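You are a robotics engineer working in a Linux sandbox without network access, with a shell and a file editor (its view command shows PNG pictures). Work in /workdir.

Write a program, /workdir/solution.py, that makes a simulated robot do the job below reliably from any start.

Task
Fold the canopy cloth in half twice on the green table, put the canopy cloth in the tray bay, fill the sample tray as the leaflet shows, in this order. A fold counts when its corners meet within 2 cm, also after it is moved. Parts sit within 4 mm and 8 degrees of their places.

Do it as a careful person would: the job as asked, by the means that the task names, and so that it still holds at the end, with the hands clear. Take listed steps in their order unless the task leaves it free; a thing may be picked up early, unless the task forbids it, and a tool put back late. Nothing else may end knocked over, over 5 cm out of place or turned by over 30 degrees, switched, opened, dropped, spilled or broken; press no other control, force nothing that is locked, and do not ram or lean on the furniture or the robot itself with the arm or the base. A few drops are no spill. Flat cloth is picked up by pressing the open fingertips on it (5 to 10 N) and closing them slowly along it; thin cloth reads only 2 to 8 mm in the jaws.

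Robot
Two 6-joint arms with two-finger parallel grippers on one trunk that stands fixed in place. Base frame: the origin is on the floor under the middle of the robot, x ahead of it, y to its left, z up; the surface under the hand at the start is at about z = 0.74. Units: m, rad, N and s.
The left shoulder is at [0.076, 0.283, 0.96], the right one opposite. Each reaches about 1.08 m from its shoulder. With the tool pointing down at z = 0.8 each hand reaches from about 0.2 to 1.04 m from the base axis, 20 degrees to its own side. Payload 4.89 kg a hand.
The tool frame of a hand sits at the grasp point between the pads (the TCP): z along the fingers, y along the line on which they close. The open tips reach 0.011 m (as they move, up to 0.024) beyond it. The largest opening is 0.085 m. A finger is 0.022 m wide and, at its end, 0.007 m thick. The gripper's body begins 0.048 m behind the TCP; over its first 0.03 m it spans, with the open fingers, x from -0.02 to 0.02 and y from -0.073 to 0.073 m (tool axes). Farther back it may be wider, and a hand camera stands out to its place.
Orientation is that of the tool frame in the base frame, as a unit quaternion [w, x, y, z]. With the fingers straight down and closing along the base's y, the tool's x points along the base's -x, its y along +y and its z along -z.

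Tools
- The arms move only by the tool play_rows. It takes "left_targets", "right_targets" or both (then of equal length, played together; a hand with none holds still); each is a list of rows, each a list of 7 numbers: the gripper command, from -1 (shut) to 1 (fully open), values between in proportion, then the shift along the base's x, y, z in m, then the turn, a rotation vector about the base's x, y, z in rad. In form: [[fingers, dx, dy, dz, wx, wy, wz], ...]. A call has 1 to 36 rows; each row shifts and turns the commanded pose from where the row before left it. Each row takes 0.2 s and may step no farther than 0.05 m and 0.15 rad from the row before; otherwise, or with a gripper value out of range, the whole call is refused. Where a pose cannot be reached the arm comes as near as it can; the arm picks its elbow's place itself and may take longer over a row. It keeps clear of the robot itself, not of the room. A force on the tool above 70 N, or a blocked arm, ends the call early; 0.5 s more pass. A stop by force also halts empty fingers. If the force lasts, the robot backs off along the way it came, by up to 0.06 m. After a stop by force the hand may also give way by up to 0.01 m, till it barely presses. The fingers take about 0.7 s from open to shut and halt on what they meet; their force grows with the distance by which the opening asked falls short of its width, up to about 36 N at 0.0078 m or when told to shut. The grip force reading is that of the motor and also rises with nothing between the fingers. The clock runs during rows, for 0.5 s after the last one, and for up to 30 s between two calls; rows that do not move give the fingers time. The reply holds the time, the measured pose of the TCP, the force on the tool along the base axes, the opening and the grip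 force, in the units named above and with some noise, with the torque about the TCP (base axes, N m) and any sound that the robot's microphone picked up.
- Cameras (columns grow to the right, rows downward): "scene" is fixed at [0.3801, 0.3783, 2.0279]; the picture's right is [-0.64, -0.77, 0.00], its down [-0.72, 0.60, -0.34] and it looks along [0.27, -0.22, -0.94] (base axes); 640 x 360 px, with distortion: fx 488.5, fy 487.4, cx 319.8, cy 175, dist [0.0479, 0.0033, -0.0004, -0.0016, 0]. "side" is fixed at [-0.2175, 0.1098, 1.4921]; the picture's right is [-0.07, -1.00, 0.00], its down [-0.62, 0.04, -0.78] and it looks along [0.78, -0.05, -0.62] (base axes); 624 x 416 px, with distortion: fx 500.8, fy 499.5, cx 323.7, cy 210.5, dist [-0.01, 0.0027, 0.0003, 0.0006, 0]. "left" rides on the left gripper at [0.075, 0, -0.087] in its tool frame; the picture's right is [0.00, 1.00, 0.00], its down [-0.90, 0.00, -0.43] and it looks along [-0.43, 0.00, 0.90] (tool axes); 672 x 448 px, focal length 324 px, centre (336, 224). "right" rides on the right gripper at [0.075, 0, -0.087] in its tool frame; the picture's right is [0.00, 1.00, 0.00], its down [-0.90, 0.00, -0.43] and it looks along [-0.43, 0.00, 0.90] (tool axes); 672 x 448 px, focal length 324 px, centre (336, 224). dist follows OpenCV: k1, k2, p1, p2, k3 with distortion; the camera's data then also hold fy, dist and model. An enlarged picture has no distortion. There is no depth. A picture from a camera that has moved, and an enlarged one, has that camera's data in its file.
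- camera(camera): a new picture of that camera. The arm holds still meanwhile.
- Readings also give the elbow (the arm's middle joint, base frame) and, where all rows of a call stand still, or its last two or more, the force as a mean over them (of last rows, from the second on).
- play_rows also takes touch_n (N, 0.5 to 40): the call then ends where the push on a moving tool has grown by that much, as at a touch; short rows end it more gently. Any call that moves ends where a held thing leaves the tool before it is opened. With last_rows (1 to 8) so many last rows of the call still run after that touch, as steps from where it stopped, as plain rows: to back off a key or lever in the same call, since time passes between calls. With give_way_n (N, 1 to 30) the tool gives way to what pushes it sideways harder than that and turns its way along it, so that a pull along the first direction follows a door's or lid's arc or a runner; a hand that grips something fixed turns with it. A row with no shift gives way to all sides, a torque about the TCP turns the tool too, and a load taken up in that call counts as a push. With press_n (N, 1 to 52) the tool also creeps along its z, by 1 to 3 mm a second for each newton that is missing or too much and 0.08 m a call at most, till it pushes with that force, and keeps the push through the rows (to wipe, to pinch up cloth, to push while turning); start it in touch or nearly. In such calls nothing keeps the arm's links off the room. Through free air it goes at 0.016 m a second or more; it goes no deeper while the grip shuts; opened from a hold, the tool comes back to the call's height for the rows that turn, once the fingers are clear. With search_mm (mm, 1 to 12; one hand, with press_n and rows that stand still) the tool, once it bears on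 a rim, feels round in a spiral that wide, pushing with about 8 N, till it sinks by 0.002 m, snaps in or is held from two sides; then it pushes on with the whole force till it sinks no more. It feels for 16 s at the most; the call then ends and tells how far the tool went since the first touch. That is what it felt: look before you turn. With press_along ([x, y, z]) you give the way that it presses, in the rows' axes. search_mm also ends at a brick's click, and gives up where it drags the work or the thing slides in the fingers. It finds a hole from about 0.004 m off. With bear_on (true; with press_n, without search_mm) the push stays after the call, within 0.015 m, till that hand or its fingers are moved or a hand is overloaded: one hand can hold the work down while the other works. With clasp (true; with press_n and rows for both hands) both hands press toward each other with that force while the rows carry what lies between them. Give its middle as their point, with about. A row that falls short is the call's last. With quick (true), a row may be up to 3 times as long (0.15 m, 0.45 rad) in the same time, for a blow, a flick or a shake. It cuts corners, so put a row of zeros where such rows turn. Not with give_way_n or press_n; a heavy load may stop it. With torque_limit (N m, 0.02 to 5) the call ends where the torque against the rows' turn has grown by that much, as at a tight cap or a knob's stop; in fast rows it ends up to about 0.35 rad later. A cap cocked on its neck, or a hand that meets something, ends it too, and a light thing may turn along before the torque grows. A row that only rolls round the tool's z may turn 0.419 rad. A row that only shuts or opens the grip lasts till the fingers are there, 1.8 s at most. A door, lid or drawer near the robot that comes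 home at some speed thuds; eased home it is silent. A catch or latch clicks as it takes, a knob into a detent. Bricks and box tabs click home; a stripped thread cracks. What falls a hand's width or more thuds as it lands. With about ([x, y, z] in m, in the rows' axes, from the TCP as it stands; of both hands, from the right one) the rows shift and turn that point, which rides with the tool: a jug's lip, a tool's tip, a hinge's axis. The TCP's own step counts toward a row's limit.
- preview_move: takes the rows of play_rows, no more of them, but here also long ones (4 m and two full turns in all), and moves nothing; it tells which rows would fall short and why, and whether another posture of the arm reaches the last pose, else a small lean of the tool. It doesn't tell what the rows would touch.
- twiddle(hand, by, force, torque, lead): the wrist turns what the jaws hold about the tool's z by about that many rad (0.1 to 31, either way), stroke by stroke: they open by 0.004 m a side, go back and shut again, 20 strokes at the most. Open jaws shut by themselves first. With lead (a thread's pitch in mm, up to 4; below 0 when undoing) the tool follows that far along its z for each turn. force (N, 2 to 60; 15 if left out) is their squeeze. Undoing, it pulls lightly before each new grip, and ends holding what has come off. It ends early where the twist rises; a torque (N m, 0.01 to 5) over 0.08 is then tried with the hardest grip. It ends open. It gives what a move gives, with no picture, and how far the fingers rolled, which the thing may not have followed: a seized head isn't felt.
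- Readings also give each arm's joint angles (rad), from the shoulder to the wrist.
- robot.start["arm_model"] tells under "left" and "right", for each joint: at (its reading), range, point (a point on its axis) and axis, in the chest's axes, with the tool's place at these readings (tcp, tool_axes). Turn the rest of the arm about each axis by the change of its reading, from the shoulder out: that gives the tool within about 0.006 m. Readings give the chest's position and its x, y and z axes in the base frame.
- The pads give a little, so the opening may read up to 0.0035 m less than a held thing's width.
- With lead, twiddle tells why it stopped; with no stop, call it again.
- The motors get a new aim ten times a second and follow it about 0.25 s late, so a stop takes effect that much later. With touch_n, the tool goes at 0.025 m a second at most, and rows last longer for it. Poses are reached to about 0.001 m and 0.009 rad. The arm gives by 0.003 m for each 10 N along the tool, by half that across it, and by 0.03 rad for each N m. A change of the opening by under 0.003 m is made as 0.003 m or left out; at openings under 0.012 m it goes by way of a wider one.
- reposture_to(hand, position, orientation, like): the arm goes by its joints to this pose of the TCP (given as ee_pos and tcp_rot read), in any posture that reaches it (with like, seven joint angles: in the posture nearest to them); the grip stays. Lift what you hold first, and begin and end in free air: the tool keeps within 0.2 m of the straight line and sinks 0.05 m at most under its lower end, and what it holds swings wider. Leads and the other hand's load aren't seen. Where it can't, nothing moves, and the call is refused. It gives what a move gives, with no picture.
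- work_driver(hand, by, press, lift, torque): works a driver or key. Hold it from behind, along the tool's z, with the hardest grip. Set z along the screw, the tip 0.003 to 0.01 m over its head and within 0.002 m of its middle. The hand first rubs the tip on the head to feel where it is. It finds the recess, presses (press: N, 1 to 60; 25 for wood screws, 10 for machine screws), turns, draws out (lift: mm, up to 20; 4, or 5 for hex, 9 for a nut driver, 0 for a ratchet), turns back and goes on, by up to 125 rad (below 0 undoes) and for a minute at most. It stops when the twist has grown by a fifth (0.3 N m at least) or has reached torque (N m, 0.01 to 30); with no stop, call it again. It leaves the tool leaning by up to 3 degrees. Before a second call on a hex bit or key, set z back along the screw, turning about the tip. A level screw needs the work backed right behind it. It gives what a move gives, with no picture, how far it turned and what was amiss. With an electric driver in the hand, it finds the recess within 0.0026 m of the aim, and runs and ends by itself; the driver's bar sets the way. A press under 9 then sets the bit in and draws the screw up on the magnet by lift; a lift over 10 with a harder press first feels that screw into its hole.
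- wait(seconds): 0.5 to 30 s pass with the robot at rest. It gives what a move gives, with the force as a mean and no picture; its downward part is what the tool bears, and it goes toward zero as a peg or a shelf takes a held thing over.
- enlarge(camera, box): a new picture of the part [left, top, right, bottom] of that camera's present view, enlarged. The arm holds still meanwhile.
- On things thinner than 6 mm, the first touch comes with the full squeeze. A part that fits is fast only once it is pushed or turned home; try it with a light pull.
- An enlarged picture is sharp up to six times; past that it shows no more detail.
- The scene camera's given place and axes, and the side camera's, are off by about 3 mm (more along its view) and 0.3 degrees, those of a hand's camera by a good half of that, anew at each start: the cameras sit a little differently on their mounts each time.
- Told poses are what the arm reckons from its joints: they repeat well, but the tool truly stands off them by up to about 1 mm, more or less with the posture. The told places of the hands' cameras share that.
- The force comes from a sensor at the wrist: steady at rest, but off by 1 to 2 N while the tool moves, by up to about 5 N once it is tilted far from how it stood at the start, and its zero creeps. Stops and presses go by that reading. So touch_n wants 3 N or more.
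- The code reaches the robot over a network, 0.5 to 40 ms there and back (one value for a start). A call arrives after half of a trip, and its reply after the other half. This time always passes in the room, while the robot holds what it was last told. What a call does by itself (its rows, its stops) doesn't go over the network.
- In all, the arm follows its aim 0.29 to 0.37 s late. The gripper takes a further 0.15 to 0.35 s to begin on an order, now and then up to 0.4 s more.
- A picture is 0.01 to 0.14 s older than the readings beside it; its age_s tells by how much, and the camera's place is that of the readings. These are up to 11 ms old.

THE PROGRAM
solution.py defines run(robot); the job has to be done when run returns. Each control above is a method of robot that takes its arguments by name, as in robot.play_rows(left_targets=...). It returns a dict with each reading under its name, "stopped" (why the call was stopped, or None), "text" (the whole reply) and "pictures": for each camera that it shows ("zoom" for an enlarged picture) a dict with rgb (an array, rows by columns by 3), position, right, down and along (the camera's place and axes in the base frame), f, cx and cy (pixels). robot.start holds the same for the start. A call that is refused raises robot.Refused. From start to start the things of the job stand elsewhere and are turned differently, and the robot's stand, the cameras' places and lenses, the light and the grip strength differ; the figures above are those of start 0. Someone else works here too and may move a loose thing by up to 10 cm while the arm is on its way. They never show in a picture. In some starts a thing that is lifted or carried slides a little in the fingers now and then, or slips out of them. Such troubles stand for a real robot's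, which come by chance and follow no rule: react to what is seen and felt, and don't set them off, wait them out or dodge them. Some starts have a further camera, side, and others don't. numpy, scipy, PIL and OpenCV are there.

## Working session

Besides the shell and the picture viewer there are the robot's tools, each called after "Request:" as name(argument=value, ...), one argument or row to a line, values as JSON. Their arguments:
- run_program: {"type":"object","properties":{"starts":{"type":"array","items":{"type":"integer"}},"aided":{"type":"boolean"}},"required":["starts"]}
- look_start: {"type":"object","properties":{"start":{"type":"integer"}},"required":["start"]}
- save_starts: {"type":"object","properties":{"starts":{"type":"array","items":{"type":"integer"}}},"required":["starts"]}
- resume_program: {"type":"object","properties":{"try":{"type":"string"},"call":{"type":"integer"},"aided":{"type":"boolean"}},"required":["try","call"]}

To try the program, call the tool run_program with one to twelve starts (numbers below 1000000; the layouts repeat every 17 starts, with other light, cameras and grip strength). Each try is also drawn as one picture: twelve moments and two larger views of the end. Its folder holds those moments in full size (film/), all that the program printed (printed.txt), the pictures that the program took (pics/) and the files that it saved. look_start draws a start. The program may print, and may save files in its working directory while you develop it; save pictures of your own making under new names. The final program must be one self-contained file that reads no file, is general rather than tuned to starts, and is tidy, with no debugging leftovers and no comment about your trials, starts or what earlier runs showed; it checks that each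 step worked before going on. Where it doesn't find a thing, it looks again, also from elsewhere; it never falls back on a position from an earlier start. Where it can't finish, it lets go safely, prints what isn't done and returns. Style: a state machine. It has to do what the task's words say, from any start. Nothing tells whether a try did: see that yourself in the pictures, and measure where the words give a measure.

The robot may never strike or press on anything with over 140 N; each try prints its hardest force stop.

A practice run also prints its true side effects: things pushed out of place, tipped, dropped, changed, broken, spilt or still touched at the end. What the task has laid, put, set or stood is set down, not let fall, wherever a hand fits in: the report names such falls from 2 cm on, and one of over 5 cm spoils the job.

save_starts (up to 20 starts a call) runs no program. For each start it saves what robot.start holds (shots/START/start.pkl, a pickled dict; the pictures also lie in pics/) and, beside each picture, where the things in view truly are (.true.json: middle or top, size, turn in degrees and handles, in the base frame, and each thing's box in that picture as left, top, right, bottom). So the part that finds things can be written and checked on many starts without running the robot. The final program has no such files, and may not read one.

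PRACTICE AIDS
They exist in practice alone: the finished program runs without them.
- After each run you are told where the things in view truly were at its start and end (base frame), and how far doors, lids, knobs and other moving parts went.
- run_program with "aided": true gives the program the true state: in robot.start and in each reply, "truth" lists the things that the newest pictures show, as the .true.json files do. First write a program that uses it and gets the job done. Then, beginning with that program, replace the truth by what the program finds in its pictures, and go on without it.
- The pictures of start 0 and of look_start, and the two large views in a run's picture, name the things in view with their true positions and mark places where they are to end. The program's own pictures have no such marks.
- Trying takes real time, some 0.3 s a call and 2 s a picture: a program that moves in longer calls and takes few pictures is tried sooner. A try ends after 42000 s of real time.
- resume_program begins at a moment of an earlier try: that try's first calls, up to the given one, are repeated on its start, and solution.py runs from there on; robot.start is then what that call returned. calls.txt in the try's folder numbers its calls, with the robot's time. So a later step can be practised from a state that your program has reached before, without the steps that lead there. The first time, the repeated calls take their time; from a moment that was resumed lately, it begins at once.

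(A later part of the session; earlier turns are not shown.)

```bash
cd /workdir && cat src/a_base.py
```

```text
import collections
import copy

import cv2
import numpy as np
from scipy import ndimage, optimize
from scipy.spatial.transform import Rotation

HANDS = ("left", "right")
OUTWARD = {"left": -1.0, "right": 1.0}
UP = np.array([0.0, 0.0, 1.0])
FINGERS_DOWN = Rotation.from_quat([0, 1, 0, 0])
JAW_MAX = 0.085
LENS = np.array([0.075, 0.0, -0.087])
SIGHT = np.array([-0.18, 0.0, 0.984])


# ---------------------------------------------------------------- geometry

def norm(v):
    return float(np.linalg.norm(v))


def unit(v):
    v = np.asarray(v, float)
    return v / max(norm(v), 1e-9)


def wrap(angle, period=2 * np.pi):
    return (angle + period / 2) % period - period / 2


def heading(v):
    return float(np.arctan2(v[1], v[0]))


def toward(angle):
    return np.array([np.cos(angle), np.sin(angle)])


def left_of(v):
    return np.array([-v[1], v[0]])


def turned(v, angle):
    return np.asarray(v) @ np.array([toward(angle), left_of(toward(angle))])


def at(xy, z):
    return np.array([xy[0], xy[1], z], float)


class Frame:
    """A level frame, given by its origin and turn in the frame that it is based on."""

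    def __init__(self, origin, yaw):
        self.origin = np.array(origin, float)
        self.yaw = float(yaw)
        self.axes = Rotation.from_euler("z", yaw).as_matrix()

    def to_base(self, p):
        return self.origin + np.asarray(p) @ self.axes.T

    def from_base(self, p):
        return (np.asarray(p) - self.origin) @ self.axes

    def nudged(self, x, y, yaw, z=0.0):
        return Frame(self.origin + [x, y, z], self.yaw + yaw)


class Pose:
    """A tool pose: place, turn about the upright, and the lean of the fingers.

    With no lean the hand's camera sits opposite to toward(yaw) and the jaws
    close across it. The lean is a level vector: where the fingers point, in rad.
    """

    def __init__(self, p, yaw, lean=(0.0, 0.0)):
        self.p = np.array(p, float)
        self.yaw = float(yaw)
        self.lean = np.array(lean, float)
        tilt = Rotation.from_rotvec([self.lean[1], -self.lean[0], 0.0])
        self.rot = tilt * Rotation.from_rotvec(self.yaw * UP) * FINGERS_DOWN
        self.axes = self.rot.as_matrix()

    @staticmethod
    def of(p, rot):
        z = rot.apply(UP)
        lean = unit(z[:2]) * np.arccos(np.clip(-z[2], -1, 1))
        level = Rotation.from_rotvec([-lean[1], lean[0], 0.0]) * rot
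        return Pose(p, heading(level.apply([-1.0, 0, 0])), lean)

    def moved(self, shift):
        return Pose(self.p + shift, self.yaw, self.lean)

    def backed(self, distance):
        return self.moved(-distance * self.axes[:, 2])

    def placed(self, p):
        return Pose(p, self.yaw, self.lean)

    def blend(self, other, s):
        return Pose(self.p + s * (other.p - self.p), self.yaw + s * (other.yaw - self.yaw),
                    self.lean + s * (other.lean - self.lean))


class View:
    """A picture with its camera's data, in a given frame."""

    def __init__(self, picture, frame):
        self.rgb = np.asarray(picture["rgb"])
        self.height, self.width = self.rgb.shape[:2]
        self.eye = frame.from_base(picture["position"])
        axes = np.array([picture[k] for k in ("right", "down", "along")], float) @ frame.axes
        self.axes = Rotation.from_matrix(axes).as_matrix()
        self.focal = np.array([picture["f"], picture.get("fy", picture["f"])], float)
        self.centre = np.array([picture["cx"], picture["cy"]], float) - 0.5
        self.dist = np.array(picture.get("dist", np.zeros(5)), float)
        self.free = np.pad(np.ones((self.height - 4, self.width - 4), np.uint8), 2)

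    def remounted(self, error):
        """The same picture from a camera that is shifted and turned by error, in its own axes."""
        view = copy.copy(self)
        view.eye = self.eye + error[:3] @ self.axes
        view.axes = Rotation.from_rotvec(error[3:]).as_matrix() @ self.axes
        return view

    def _bend(self, n):
        k1, k2, p1, p2, k3 = self.dist[:5]
        x, y = n[..., 0], n[..., 1]
        r2 = np.minimum(x * x + y * y, 3.0)
        k = 1 + r2 * (k1 + r2 * (k2 + r2 * k3))
        return np.stack([x * k + 2 * p1 * x * y + p2 * (r2 + 2 * x * x),
                         y * k + p1 * (r2 + 2 * y * y) + 2 * p2 * x * y], -1)

    def pixel(self, points):
        c = (np.asarray(points, float) - self.eye) @ self.axes.T
        n = c[..., :2] / np.maximum(c[..., 2:], 1e-4)
        return (self._bend(n) if self.dist.any() else n) * self.focal + self.centre

    def ray(self, pixels):
        seen = (np.asarray(pixels, float) - self.centre) / self.focal
        n = seen
        if self.dist.any():
            for _ in range(6):
                n = n + seen - self._bend(n)
        return np.concatenate([n, np.ones_like(n[..., :1])], -1) @ self.axes

    def ground(self, pixels, z=0.0):
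        ray = self.ray(pixels)
        return self.eye + ray * ((z - self.eye[2]) / ray[..., 2:])

    def shows(self, points):
        uv = np.round(np.clip(self.pixel(points), 0, [self.width - 1, self.height - 1])).astype(int)
        return self.free[uv[..., 1], uv[..., 0]] > 0

    def hide(self, points):
        """Marks what lies behind the hull of these points as not seen."""
        points = points[(points - self.eye) @ self.axes[2] > 0.01]
        if len(points) > 2:
            hull = cv2.convexHull(np.clip(self.pixel(points), -9999, 9999).astype(np.int32))
            cv2.fillConvexPoly(self.free, hull, 0)
            cv2.polylines(self.free, [hull], True, 0, int(self.focal[0] / 30))

    def sample(self, points, image=None):
        """The picture's values at a 2-D array of points; 0 outside of it."""
        uv = np.clip(self.pixel(points), -9, 9999).astype(np.float32)
        return cv2.remap(self.rgb if image is None else image, uv[..., 0], uv[..., 1], cv2.INTER_LINEAR)


class Grid:
    """A raster over the table: columns along x, rows along y."""

    def __init__(self, low, high, step):
        self.low, self.step = np.array(low, float), step
        self.size = np.round((np.array(high) - self.low) / step).astype(int) + 1

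    def points(self, z=0.0):
        x, y = np.meshgrid(*(self.low[k] + self.step * np.arange(self.size[k]) for k in (0, 1)))
        return np.stack([x, y, np.full_like(x, z)], -1)

    def cell(self, xy):
        return (np.asarray(xy)[..., :2] - self.low) / self.step

    def place(self, cells):
        return self.low + self.step * np.asarray(cells)

    def read(self, image, xy):
        cells = self.cell(xy)
        return ndimage.map_coordinates(image, [cells[..., 1], cells[..., 0]], order=1, output=float)


class Block:
    """Something in the way: an upright prism over a rectangle with round corners."""

    def __init__(self, centre, size, top, yaw=0.0, radius=0.0):
        self.centre, self.half = np.array(centre[:2], float), np.array(size, float) / 2
        self.top, self.radius = top, radius
        self.axes = np.array([toward(yaw), left_of(toward(yaw))])

    def beside(self, points):
        out = np.abs((points[..., :2] - self.centre) @ self.axes.T) - self.half
        return np.linalg.norm(np.maximum(out, 0), axis=-1) + np.minimum(out.max(-1), 0) - self.radius

    def gap(self, points):
        beside, above = self.beside(points), points[..., 2] - self.top
        return np.hypot(np.maximum(beside, 0), np.maximum(above, 0)) + np.minimum(np.maximum(beside, above), 0)


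# ---------------------------------------------------------------- the robot

def finger_length(opening):
    """How far the fingertips reach beyond the TCP."""
    return float(np.interp(opening, [0, 0.045, 0.065, JAW_MAX], [0.0235, 0.0225, 0.019, 0.012]))


def hand_outline(opening):
    """Points on the outside of the fingers, and of the rest of the hand, in tool axes."""
    def skin(profile):
        rings = np.vstack([np.linspace(a, b, 5) for a, b in zip(profile, profile[1:])])
        return np.vstack([rings * [x, y, 1] for x in (-1, 0, 1) for y in (-1, 1)])

    half, tip = opening / 2, finger_length(opening)
    knuckle = 0.061 + 0.1 * opening, -0.061 - 0.29 * opening
    fingers = skin([(0.011, half, tip - 0.037), (0.011, half, tip), (0.011, half + 0.007, tip),
                    (0.008, half + 0.013, tip - 0.006), (0.008, half + 0.013, tip - 0.036)])
    body = skin([(0.014, half + 0.014, tip - 0.038), (0.014, half + 0.031, tip - 0.045),
                 (0.014, *knuckle), (0.037, 0.03, -0.1), (0.037, 0.03, -0.15)])
    palm = skin([(0.019, 0.0, -0.047), (0.019, 0.025, -0.047)])
    camera = [(x, y, z) for x, z in ((0.088, -0.082), (0.066, -0.092), (0.097, -0.103), (-0.052, -0.082))
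              for y in (-0.013, 0.013)]
    return fingers, np.vstack([body, palm, camera])


class Arm:
    """What one arm can reach, from the robot's own model of it."""

    THICK = 0.07

    def __init__(self, start, hand):
        model = start["arm_model"][hand]
        point = np.array(model["point"]) + start["chest position"]
        tcp = np.array(model["tcp"]) + start["chest position"]
        across = np.array(model["axis"][1])
        self.root = at(point[0], point[1][2])
        self.upper = norm(np.cross(point[3] - point[1], across))
        self.fore = norm(np.cross(point[4] - point[3], across))
        self.offset = float((point[5] - point[0]) @ across)
        self.wrist = float((point[6] - point[5]) @ np.cross(across, UP))
        self.tool = norm(np.cross(tcp - point[5], model["axis"][5]))

    def posture(self, p, axes):
        """The share of its length that the arm stretches, the wrist's roll, and points along the arm."""
        x, _, z = axes.T
        head = p - self.tool * z
        bearing = self.bearing(head)
        ahead = at(toward(bearing), 0)
        outward = unit(np.cross(z, np.cross(UP, ahead)))
        wrist = head - self.wrist * outward
        far, high = (wrist - self.root) @ ahead, wrist[2] - self.root[2]
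        span = np.hypot(far, high)
        rise = np.arctan2(high, far) + np.arccos(np.clip(
            (self.upper ** 2 + span ** 2 - self.fore ** 2) / (2 * self.upper * span), -1, 1))
        elbow = self.root + self.upper * (np.cos(rise) * ahead + np.sin(rise) * UP)
        end = self.root + far * ahead + high * UP
        spine = np.vstack([np.linspace(elbow, end, 6), (end + wrist) / 2, wrist, wrist - 0.03 * outward, head])
        roll = np.arctan2(np.cross(-x, outward) @ z, -x @ outward)
        return float(span / (self.upper + self.fore)), float(roll), spine

    def bearing(self, p):
        w = p - self.root
        return heading(w) - float(np.arcsin(np.clip(self.offset / max(norm(w[:2]), 1e-6), -1, 1)))


class Rig:
    """Moves and pictures, in the frame of the work place."""

    STRETCH = 0.978
    ROLL = 2.9

    def __init__(self, robot):
        self.robot = robot
        self.last = robot.start
        self.arms = {hand: Arm(robot.start, hand) for hand in HANDS}
        self.jaws = {hand: JAW_MAX for hand in HANDS}
        self.frame = Frame([0, 0, 0], 0)
        self.mounts = {hand: np.zeros(6) for hand in HANDS}
        self.blocks = {}

    def call(self, control, **arguments):
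        reply = getattr(self.robot, control)(**arguments)
        if "left_ee_pos" in reply:
            self.last = reply
        return reply

    def view(self, camera, box=None):
        """A new picture, or that part of it enlarged."""
        if box is None:
            picture = self.call("camera", camera=camera)["pictures"][camera]
        else:
            picture = self.call("enlarge", camera=camera, box=[int(round(v)) for v in box])["pictures"]["zoom"]
        view = View(picture, self.frame)
        if camera in HANDS:
            pose = self.pose(camera)
            fingers, body = hand_outline(self.width(camera))
            for part in (fingers, body[body[:, 0] < 0.02]):
                for side in (-1, 1):
                    view.hide(pose.p + part[part[:, 1] * side >= 0] @ pose.axes.T)
            view = view.remounted(self.mounts[camera])
        return view

    def wait(self, seconds):
        self.call("wait", seconds=seconds)

    def width(self, hand):
        return self.last[hand + "_width"]

    def force(self, hand):
        return np.array(self.last[hand + "_contact_force"]) @ self.frame.axes

    def pose(self, hand):
        w, x, y, z = self.last[hand + "_tcp_rot"]
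        rot = Rotation.from_euler("z", -self.frame.yaw) * Rotation.from_quat([x, y, z, w])
        return Pose.of(self.frame.from_base(self.last[hand + "_ee_pos"]), rot)

    def tip(self, hand):
        pose = self.pose(hand)
        return pose.p + finger_length(self.width(hand)) * pose.axes[:, 2]

    def posture(self, hand, pose):
        stretch, roll, spine = self.arms[hand].posture(self.frame.to_base(pose.p), self.frame.axes @ pose.axes)
        return stretch, roll, self.frame.from_base(spine)

    def bearing(self, hand, p):
        """The yaw at which the hand at p has its camera toward the arm."""
        return self.arms[hand].bearing(self.frame.to_base(p)) - self.frame.yaw

    def reaches(self, hand, pose):
        stretch, roll, _ = self.posture(hand, pose)
        return stretch <= self.STRETCH and abs(roll) <= self.ROLL

    def room(self, hand, pose, opening=0.0, without=()):
        """The least gap between the hand or its arm and the known things; fingers may touch the table."""
        fingers, body = (pose.p + points @ pose.axes.T for points in hand_outline(opening))
        spine = self.posture(hand, pose)[2]
        gaps = [1.0]
        for name, block in self.blocks.items():
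            if name not in without:
                gaps += [block.gap(body).min(), block.gap(spine).min() - Arm.THICK]
                if name != "table":
                    gaps.append(block.gap(fingers).min())
        return float(min(gaps))

    def tipped(self, hand, tip, yaw, lean=(0.0, 0.0), way=None, opening=0.0, most=1.1):
        """The pose with the fingertips at tip that leans no farther along way than the reach needs, or None."""
        way = toward(self.bearing(hand, tip)) if way is None else way
        for more in np.arange(0.0, most, 0.04):
            pose = Pose(tip, yaw, np.asarray(lean) + more * way)
            pose = pose.moved(-finger_length(opening) * pose.axes[:, 2])
            if self.reaches(hand, pose):
                return pose
        return None

    def facing(self, hand, target, distance, yaw=None):
        """The steepest pose from which the hand's camera has the target in the free part of its picture."""
        way = self.bearing(hand, target)
        for lean in np.arange(0.0, 1.1, 0.05):
            pose = Pose(target, way if yaw is None else yaw, lean * toward(way))
            pose = pose.moved(-pose.axes @ (LENS + distance * SIGHT))
            if self.reaches(hand, pose):
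                break
        return pose

    def _unwound(self, hand, pose):
        bearing = self.bearing(hand, pose.p)
        return Pose(pose.p, bearing + wrap(pose.yaw - bearing), pose.lean)

    def move(self, paths, speed=0.22, turn=0.7, jaws=None, **options):
        """Takes each hand through its list of poses, both in step; True unless it was stopped."""
        for hand, opening in (jaws or {}).items():
            self.jaws[hand] = opening
        paths = {hand: [self._unwound(hand, pose) for pose in [self.pose(hand)] + list(path)]
                 for hand, path in paths.items()}
        legs = len(next(iter(paths.values()))) - 1
        spans = [max(max(norm(p[k + 1].p - p[k].p) / speed,
                         (abs(p[k + 1].yaw - p[k].yaw) + norm(p[k + 1].lean - p[k].lean)) / turn, 1e-6)
                     for p in paths.values()) for k in range(legs)]
        ends = np.concatenate([[0], np.cumsum(spans)])
        count = int(np.ceil(ends[-1] / 0.2))
        pace = np.ones(count) if count < 3 else np.array([0.35, 0.75] + [1.0] * (count - 2) + [0.7, 0.3])
        marks = np.interp(np.cumsum(pace) / pace.sum() * ends[-1], ends, np.arange(legs + 1))
        rows = {}
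        for hand, path in paths.items():
            poses = [path[0]]
            for mark in marks:
                k = min(int(mark), legs - 1)
                poses.append(path[k].blend(path[k + 1], mark - k))
            rows[hand] = [self.row(hand, b.p - a.p, (b.rot * a.rot.inv()).as_rotvec())
                          for a, b in zip(poses, poses[1:])]
        return self.play(rows, **options)

    def go(self, hand, *poses, jaws=None, **options):
        return self.move({hand: poses}, jaws=None if jaws is None else {hand: jaws}, **options)

    def rest(self, hand):
        """A pose in which the hand is out of the other's way."""
        root = self.frame.from_base(self.arms[hand].root)[:2]
        p = at(root + 0.48 * unit([0.6 * OUTWARD[hand], -0.15] - root), 0.3)
        return self.tipped(hand, p, self.bearing(hand, p))

    def make_way(self, hand, pose, jaws=None):
        """Takes the hand to a pose in free air, and the other hand to its rest."""
        other = HANDS[hand == "left"]
        paths = {hand: [pose]}
        if norm(self.pose(other).p - self.rest(other).p) > 0.02:
            paths[other] = [self.rest(other)]
            if norm((self.pose(other).p - pose.p)[:2]) < 0.25:
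                self.move({other: paths.pop(other)})
        return self.move(paths, jaws=None if jaws is None else {hand: jaws})

    def row(self, hand, shift=(0, 0, 0), spin=(0, 0, 0), jaws=None):
        opening = self.jaws[hand] if jaws is None else jaws
        command = np.clip(2 * opening / JAW_MAX - 1, -1, 1)
        return [float(v) for v in (command, *self.frame.axes @ shift, *self.frame.axes @ spin)]

    def play(self, rows, **options):
        count = len(next(iter(rows.values())))
        for first in range(0, count, 36):
            part = {hand + "_targets": r[first:first + 36] for hand, r in rows.items()}
            if self.call("play_rows", **part, **options)["stopped"]:
                return False
        return True

    def set_jaws(self, jaws):
        self.jaws.update(jaws)
        self.play({hand: [self.row(hand)] for hand in jaws})
```

```bash
cd /workdir && cat src/b_scene.py src/c_sheet.py
```

```text
# ---------------------------------------------------------------- seeing the table and the tray

TABLE_HEIGHT = 0.74
TABLE = np.array([1.2, 0.68])
FRONT = -TABLE[1] / 2
TRAY = np.array([0.212, 0.37])
RIM, PLATE, FLOOR = 0.024, 0.018, 0.005
BAY = np.array([0.0, 0.092])
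BAY_SIZE = np.array([0.2, 0.174])
SOCKETS = [(np.array([x, y]), width / 2)
           for y, widths in ((-0.023, (0.041, 0.041)), (-0.083, (0.031, 0.0364)), (-0.143, (0.02, 0.025)))
           for x, width in zip((-0.075, -0.025, 0.025, 0.075), widths + widths[::-1])]


def log_colours(rgb, blur=0.0):
    rgb = rgb.astype(np.float32)
    return np.log((cv2.GaussianBlur(rgb, (0, 0), blur) if blur else rgb) + 4)


def greenness(rgb):
    """About 1 on the table's own colour, 0 on anything else."""
    red, green, blue = log_colours(rgb, 0.7).transpose(2, 0, 1)
    excess = green - np.maximum(red, blue)
    level = np.median(excess[excess > 0.1]) if (excess > 0.1).any() else 1.0
    return np.clip(excess / level, 0, 1).astype(np.float32)


def brightness(rgb):
    return np.sqrt(rgb.astype(np.float32).mean(-1) / 255)


def inside(points, size, centre=(0.0, 0.0)):
    return (np.abs(np.asarray(points)[..., :2] - centre) <= np.asarray(size) / 2).all(-1)


def locate(grid, layers, reach, yaws):
    """Where, and how turned, stencils fit best on maps; layers are (map, stencil). Gives (score, xy, yaw)."""
    reach = round(reach / grid.step) * grid.step
    points = Grid([-reach] * 2, [reach] * 2, grid.step).points()[..., :2]
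    best = (-np.inf, None, 0.0)
    for yaw in yaws:
        score = 0
        for image, stencil in layers:
            weights = stencil(turned(points, -yaw)).astype(np.float32)
            score = score + cv2.filter2D(image.astype(np.float32), -1, weights / np.abs(weights).sum(),
                                         borderType=cv2.BORDER_CONSTANT)
        _, top, _, cell = cv2.minMaxLoc(score)
        if top > best[0]:
            best = (top, grid.place(cell), yaw)
    return best


class Edges:
    """Points on the edges of a thing, in its own frame, with normals toward the brighter side."""

    def __init__(self, points, normals):
        self.points, self.normals = np.array(points), np.array(normals)

    @staticmethod
    def line(start, end, z, count):
        """A straight edge that is brighter on its left."""
        normal = at(left_of(unit(np.subtract(end, start))), 0)
        return Edges(np.linspace(at(start, z), at(end, z), count), [normal] * count)

    @staticmethod
    def ring(centre, radius, z, count=24):
        normals = np.array([at(toward(angle), 0) for angle in np.arange(count) * 2 * np.pi / count])
        return Edges(at(centre, z) + radius * normals, normals)

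    @staticmethod
    def joined(pieces):
        return Edges(np.vstack([e.points for e in pieces]), np.vstack([e.normals for e in pieces]))

    def find(self, view, image, frame, reach, least):
        """The edges that the picture shows within reach of where the frame has them, with their pixels."""
        steps = np.linspace(-reach, reach, 41)
        probes = frame.to_base(self.points[:, None] + steps[:, None] * self.normals[:, None])
        pixel_step = np.median(np.linalg.norm(np.diff(view.pixel(probes), axis=1), axis=-1))
        blur = max(1.0, 1.0 / pixel_step)
        slope = ndimage.gaussian_filter1d(view.sample(probes, image), blur, axis=1, order=1, mode="nearest")
        rows, peak = np.arange(len(slope)), slope[:, 1:-1].argmax(1) + 1
        before, top, after = (slope[rows, peak + k] for k in (-1, 0, 1))
        good = view.shows(probes).all(1) & (top * blur * 2.5 > least) & (top > np.maximum(before, after))
        shift = np.clip((after - before) / np.maximum(2 * (2 * top - before - after), 1e-9), -1, 1)
        spots = self.points + (steps[peak] + shift * (steps[1] - steps[0]))[:, None] * self.normals
        return Edges(self.points[good], self.normals[good]), view.pixel(frame.to_base(spots[good]))

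    def misfit(self, view, pixels, frame):
        heights = frame.origin[2] + self.points[:, 2:]
        return ((frame.from_base(view.ground(pixels, heights)) - self.points) * self.normals).sum(1)


def align(frame, view, layers, reaches, tolerance):
    """Fits the frame to edges; layers are (edges, image, least step). Gives it with the number that fit."""
    misfit = np.array([])
    for reach in reaches:
        found = [edges.find(view, image, frame, reach, least) for edges, image, least in layers]
        edges, pixels = Edges.joined([e for e, _ in found]), np.vstack([p for _, p in found])
        if len(pixels) < 10:
            return frame, 0
        fit = optimize.least_squares(
            lambda v: np.append(edges.misfit(view, pixels, frame.nudged(*v)), 0.02 * v * [1, 1, 0.1]),
            np.zeros(3), loss="cauchy", f_scale=max(tolerance / 2, reach / 8))
        frame, misfit = frame.nudged(*fit.x), fit.fun[:-3]
    return frame, int((np.abs(misfit) < tolerance).sum())


def find_table(views):
    """The frame at the middle of the table's top, y away from the robot, or None."""
    grid = Grid([-0.4, -1.2], [2.0, 1.2], 0.008)
    points = grid.points(TABLE_HEIGHT)
    evidence = sum(view.shows(points) * np.where(view.sample(points, greenness(view.rgb)) > 0.5, 1.0, -0.4)
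                   for view in views)
    layers = [(evidence, lambda p: inside(p, TABLE))]
    _, _, yaw = locate(grid, layers, 0.7, np.radians(np.arange(0, 180, 3)))
    score, xy, yaw = locate(grid, layers, 0.7, yaw + np.radians(np.arange(-2, 2.1, 0.5)))
    if score < 0.15:
        return None
    return Frame(at(xy, TABLE_HEIGHT), wrap(yaw + np.pi * (xy @ left_of(toward(yaw)) < 0)))


def table_error(view):
    """How the table's edges lie off the view's frame, or None if too little of them is seen."""
    x, y = TABLE / 2
    corners = [(-x, y), (-x, -y), (x, -y), (x, y)]
    edges = Edges.joined([Edges.line(a, b, 0.0, int(norm(np.subtract(a, b)) * 100)) for a, b in zip(corners, corners[1:])])
    hidden_side = ((view.eye - edges.points) * edges.normals).sum(1) > -0.02
    edges = Edges(edges.points[hidden_side], edges.normals[hidden_side])
    frame, count = align(Frame([0, 0, 0], 0), view, [(edges, greenness(view.rgb), 0.3)], (0.025, 0.01), 0.002)
    return frame if count >= 25 else None


def find_leaflet(view):
    """Blocks for the standing leaflet, which leans back from its foot; none if it is not seen."""
    grid = Grid(-TABLE / 2, TABLE / 2, 0.004)
    points = grid.points()
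    colours = log_colours(view.sample(points), 0.7)
    table = view.shows(points) & (view.sample(points, greenness(view.rgb)) > 0.7)
    paper = view.shows(points) & (np.ptp(colours, axis=-1) < 0.25) & (colours[..., 0] > np.median(colours[table][:, 0]) + 0.15)
    labels, count = ndimage.label(ndimage.binary_opening(ndimage.binary_fill_holes(paper), iterations=2) & (points[..., 1] > 0))
    sizes = np.bincount(labels.ravel(), minlength=2)[1:]
    if sizes.max() * grid.step ** 2 < 0.004:
        return {}
    x, y = points[labels == sizes.argmax() + 1][:, :2].T
    foot = np.percentile(y, 0.5) - 0.003
    left, right = np.percentile(x[y < foot + 0.03], [0, 100]) + [-0.01, 0.01]
    return {f"leaflet {k}": Block([(left + right) / 2, foot + back + 0.1], [right - left, 0.2], top)
            for k, (back, top) in enumerate(((0.0, 0.07), (0.035, 0.14), (0.07, 0.27)))}


class Tray:
    """Where the sample tray lies, and which of its sockets are still open."""

    def __init__(self):
        self.frame = None
        self.open = set(range(len(SOCKETS)))

    def place(self, xy, z=0.0):
        return self.frame.to_base(at(xy, z))

    def block(self):
        return Block(self.frame.origin, TRAY, RIM, self.frame.yaw)

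    def plate_edges(self):
        label = [(-0.0483, -0.165), (-0.0483, -0.1768), (0.0483, -0.1768), (0.0483, -0.165)]
        return Edges.joined([Edges.ring(*SOCKETS[k], PLATE) for k in self.open]
                            + [Edges.line((0.09, 0.0034), (-0.09, 0.0034), PLATE, 36)]
                            + [Edges.line(a, b, PLATE, 8) for a, b in zip(label, label[1:] + label[:1])])

    def rim_edges(self, view):
        x, y = TRAY / 2
        sides = []
        for start, end in (((-x, 0.01 - y), (-x, y - 0.01)), ((x, y - 0.01), (x, 0.01 - y)),
                           ((x - 0.01, -y), (0.01 - x, -y))):
            side = Edges.line(start, end, 0.0, 16)
            if (self.frame.from_base(view.eye) - side.points[0]) @ side.normals[0] < 0:
                side.points[:, 2] = RIM - 0.001
            sides.append(side)
        return Edges.joined(sides)

    def search(self, view):
        """Looks for the tray all over the table."""
        grid = Grid(-TABLE / 2 - 0.03, TABLE / 2, 0.004)
        points = grid.points(PLATE)
        seen = view.shows(points)
        green = seen * (2 * view.sample(points, greenness(view.rgb)) - 1)
        light = view.sample(points, brightness(view.rgb))
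        detail = seen * np.clip((light - cv2.GaussianBlur(light, (0, 0), 5)) / 0.06, -1, 1)

        def outline(p):
            return 3.0 * (inside(p, TRAY + 0.04) & ~inside(p, TRAY + 0.01)) - inside(p, TRAY)

        def plate(p):
            holes = sum(np.linalg.norm(p - SOCKETS[k][0], axis=-1) < SOCKETS[k][1] for k in self.open)
            return inside(p, (0.2, 0.18), (0, -0.085)) - 2.5 * holes - inside(p, (0.2, 0.03), (0, 0.02))

        _, xy, yaw = locate(grid, [(green, outline), (detail, plate)], 0.24, np.radians(np.arange(-180, 180, 4)))
        known, self.frame = self.frame, Frame(at(xy, 0), yaw)
        if self.follow(view, (0.01, 0.005, 0.003)):
            return True
        self.frame = known
        return False

    def follow(self, view, reaches=(0.005, 0.0025)):
        """Refines the tray's place; False if the picture does not show it near where it was."""
        light, green = brightness(view.rgb), greenness(view.rgb)
        plate = self.plate_edges()
        frame, count = align(self.frame, view, [(plate, light, 0.04), (self.rim_edges(view), green, 0.3)], reaches, 0.001)
        if count < max(30, 0.45 * view.shows(frame.to_base(plate.points)).sum()):
            return False
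        self.frame = frame
        return True

    def calibrate(self, views):
        """How the camera of these views truly sits on its mount, from how they show the sockets."""
        rings = Edges.joined([Edges.ring(*SOCKETS[k], PLATE) for k in self.open])
        found = [(view, *rings.find(view, brightness(view.rgb), self.frame, 0.003, 0.04))
                 for view in views if self.follow(view, (0.008, 0.004))]
        if len(found) < 3:
            return np.zeros(6)
        spread = np.array([0.002] * 3 + [0.004] * 3 + [0.02, 0.02, 0.05, 0.001])

        def misfit(v):
            frame = self.frame.nudged(*v[6:])
            return np.concatenate([edges.misfit(view.remounted(v[:6]), pixels, frame) / 0.0015
                                   for view, edges, pixels in found] + [v / spread])

        fit = optimize.least_squares(misfit, np.zeros(10), x_scale=spread, loss="soft_l1")
        self.frame = self.frame.nudged(*fit.x[6:9])
        return fit.x[:6]


# ---------------------------------------------------------------- seeing the cloth

SIDE = 0.28
STRIPE_INSETS = (0.0215, 0.0345)
STRIPE_WIDTH = 0.012


class Tip:
    """A point of the cloth's outline, its two edges, and how like one of its own corners it looks."""

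    def __init__(self, xy, edges, likeness):
        self.xy, self.edges, self.likeness = xy, edges, likeness
        self.inward = unit(edges[0] + edges[1])
        self.angle = float(np.arccos(np.clip(edges[0] @ edges[1], -1, 1)))


class Sheet:
    """The cloth as one picture shows it, mapped onto the table."""

    def __init__(self, view, centre, reach, tray, height=0.003):
        self.grid = Grid(np.asarray(centre[:2]) - reach, np.asarray(centre[:2]) + reach, 0.001)
        points = self.grid.points(height)
        self.rgb = view.sample(points)
        self.seen = ndimage.binary_erosion(view.shows(points)) & inside(points, TABLE + [0.0, 0.2])
        self.on_green = (points[..., 1] > FRONT + 0.003) & (tray.block().beside(points) > 0.008)
        red, green, blue = log_colours(self.rgb, 1.0).transpose(2, 0, 1)
        self.stripes = green - blue + 1.5 * (green - red)
        self.mask = self._cut_out(blue - green, blue - red)
        self.area = self.mask.sum() * self.grid.step ** 2
        self.found = self.area > 0.006
        if self.found:
            rows, columns = np.nonzero(self.mask)
            self.middle = self.grid.place([columns.mean(), rows.mean()])
            self.whole = not (ndimage.binary_dilation(self.mask, iterations=3) & ~self.seen).any()
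            self.outline = self._trace()
            self.depth = cv2.distanceTransform(self.mask.astype(np.uint8), cv2.DIST_L2, 5) * self.grid.step

    def _cut_out(self, blueness, depth):
        if not self.seen.any():
            return self.seen
        table = self.seen & (blueness < np.percentile(blueness[self.seen], 10) + 0.08)
        blueness, depth = blueness - np.median(blueness[table]), depth - np.median(depth[table])
        sure = self.seen & (blueness > 0.55) & (depth > 0.5)
        likely = (sure | self.seen & self.on_green & (blueness > 0.4) & (depth > 0.22)).astype(np.uint8)
        labels, count = ndimage.label(cv2.morphologyEx(likely, cv2.MORPH_OPEN, np.ones((3, 3), np.uint8)))
        votes = np.bincount(labels[sure], minlength=count + 1)
        votes[0] = 0
        if votes.max() < 200:
            return np.zeros_like(sure)
        return ndimage.binary_fill_holes(labels == votes.argmax())

    def _trace(self):
        """The outline, counter-clockwise, a point to each millimetre."""
        contours, _ = cv2.findContours(self.mask.astype(np.uint8), cv2.RETR_EXTERNAL, cv2.CHAIN_APPROX_NONE)
        line = max(contours, key=len)
        line = line[::1 if cv2.contourArea(line, oriented=True) > 0 else -1, 0].astype(float)
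        line = ndimage.gaussian_filter1d(line, 1.0, axis=0, mode="wrap")
        along = np.concatenate([[0], np.cumsum(np.linalg.norm(np.diff(line, axis=0), axis=1))])
        marks = np.arange(0, along[-1], 1.0)
        return self.grid.place(np.stack([np.interp(marks, along, line[:, k]) for k in (0, 1)], -1))

    def covers(self, xy):
        return self.grid.read(self.mask.astype(np.float32), xy)

    def unmoved(self, view):
        """Whether another picture still shows the table around the outline, and not within it."""
        green = greenness(view.rgb)
        inward = (np.roll(self.outline, -5, 0) - np.roll(self.outline, 5, 0)) @ [[0, 100], [-100, 0]]
        within, around = (np.column_stack([self.outline + shift * inward, np.full(len(inward), 0.004)])[None]
                          for shift in (0.008, -0.008))
        colours = log_colours(view.sample(around))
        wrong = (view.sample(within, green) > 0.6) | (colours[..., 2] - colours[..., 0] > 0.7)
        seen = view.shows(within) & view.shows(around)
        return (wrong & seen).sum() <= 0.12 * seen.sum()

    def corners(self):
        """Where four straight lines along its sides meet, counter-clockwise from the near left."""
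        box = cv2.boxPoints(cv2.minAreaRect(self.outline.astype(np.float32))).astype(float)
        box = np.array(sorted(box, key=lambda corner: heading(corner - box.mean(0))))
        for _ in range(2):
            lines = []
            for a, b in zip(box, np.roll(box, -1, 0)):
                along, off = turned(self.outline - a, -heading(b - a)).T
                near = (np.abs(along / norm(b - a) - 0.5) < 0.42) & (off < 0.045)
                if near.sum() < 20:
                    return box
                lines.append(cv2.fitLine(self.outline[near].astype(np.float32), cv2.DIST_L1, 0, 1e-4, 1e-3).ravel())
            normals = np.array([left_of(line[:2]) for line in lines])
            offsets = np.array([normal @ line[2:] for normal, line in zip(normals, lines)])
            box = np.array([np.linalg.lstsq(normals[[k - 1, k]], offsets[[k - 1, k]], rcond=None)[0] for k in range(4)])
        return box

    def sides(self):
        """The lengths of its near, right, far and left sides."""
        corners = self.corners()
        return np.linalg.norm(np.roll(corners, -1, 0) - corners, axis=1)

    def flaws(self):
        """How far each corner falls short of that of the cloth laid flat."""
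        short = np.maximum(SIDE - self.sides(), 0)
        missing = np.linalg.norm(self.outline - self.corners()[:, None], axis=-1).min(1)
        return missing + 0.6 * np.maximum(short, np.roll(short, 1))

    def carried_to(self, other, turn):
        """The map of places on this sheet to those on the other, which is it after a slide and about this turn."""
        rows, columns = np.nonzero(self.mask[::6, ::6])
        spots = self.grid.place(6 * np.column_stack([columns, rows])) - self.middle
        turn = max(turn + np.radians(np.arange(-45, 46, 5)),
                   key=lambda t: other.covers(other.middle + turned(spots, t)).mean() - 0.03 * abs(t - turn))
        return lambda xy: other.middle + turned(xy - self.middle, turn)

    def _angles(self, span):
        back, on = (np.roll(self.outline, k, 0) - self.outline for k in (span, -span))
        return np.arctan2(on[:, 0] * back[:, 1] - on[:, 1] * back[:, 0], (on * back).sum(1)) % (2 * np.pi)

    def tips(self):
        line = self.outline
        angle = np.minimum(self._angles(18), self._angles(45) + 0.1)
        sharpest = (angle == ndimage.minimum_filter1d(angle, 31, mode="wrap")) & (angle < 2.35)
        clear = ndimage.binary_erosion(self.seen, iterations=6).astype(np.float32)
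        tips = []
        for k in np.nonzero(sharpest & (self.grid.read(clear, line) > 0.5))[0]:
            edges = [unit(line[(k + sense * 30) % len(line)] - line[(k + sense * 4) % len(line)]) for sense in (1, -1)]
            xy = line[k] - 0.001 * unit(edges[0] + edges[1])
            tips.append(Tip(xy, edges, self._corner_likeness(xy, edges)))
        return tips

    def _corner_likeness(self, xy, edges):
        """At its own corners, the cloth's first stripes cross at set distances from both edges."""
        steps = np.arange(0.004, 0.047, 0.002)
        patch = xy + steps[:, None, None] * edges[0] + steps[None, :, None] * edges[1]
        inside = self.covers(patch) > 0.5
        if inside.mean() < 0.7:
            return 0.0
        seen = self.grid.read(self.stripes, patch)[inside]
        seen = unit(seen - seen.mean())
        insets = np.arange(0.014, 0.04, 0.0015)
        trust = np.exp(-0.5 * (np.abs(insets[:, None] + 0.001 - STRIPE_INSETS).min(1) / 0.007) ** 2)
        bands = np.clip((STRIPE_WIDTH / 2 - np.abs(steps - insets[:, None])) / 0.005 + 0.5, 0, 1)
        drawn = np.maximum(bands[:, None, :, None], bands[None, :, None, :])[:, :, inside]
        drawn = drawn - drawn.mean(-1, keepdims=True)
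        match = drawn @ seen / (np.linalg.norm(drawn, axis=-1) + 1e-9)
        square = np.exp(-0.5 * (np.arcsin(np.clip(edges[0] @ edges[1], -1, 1)) / 0.45) ** 2)
        return float(max((match * trust * trust[:, None]).max(), 0) * square)
```

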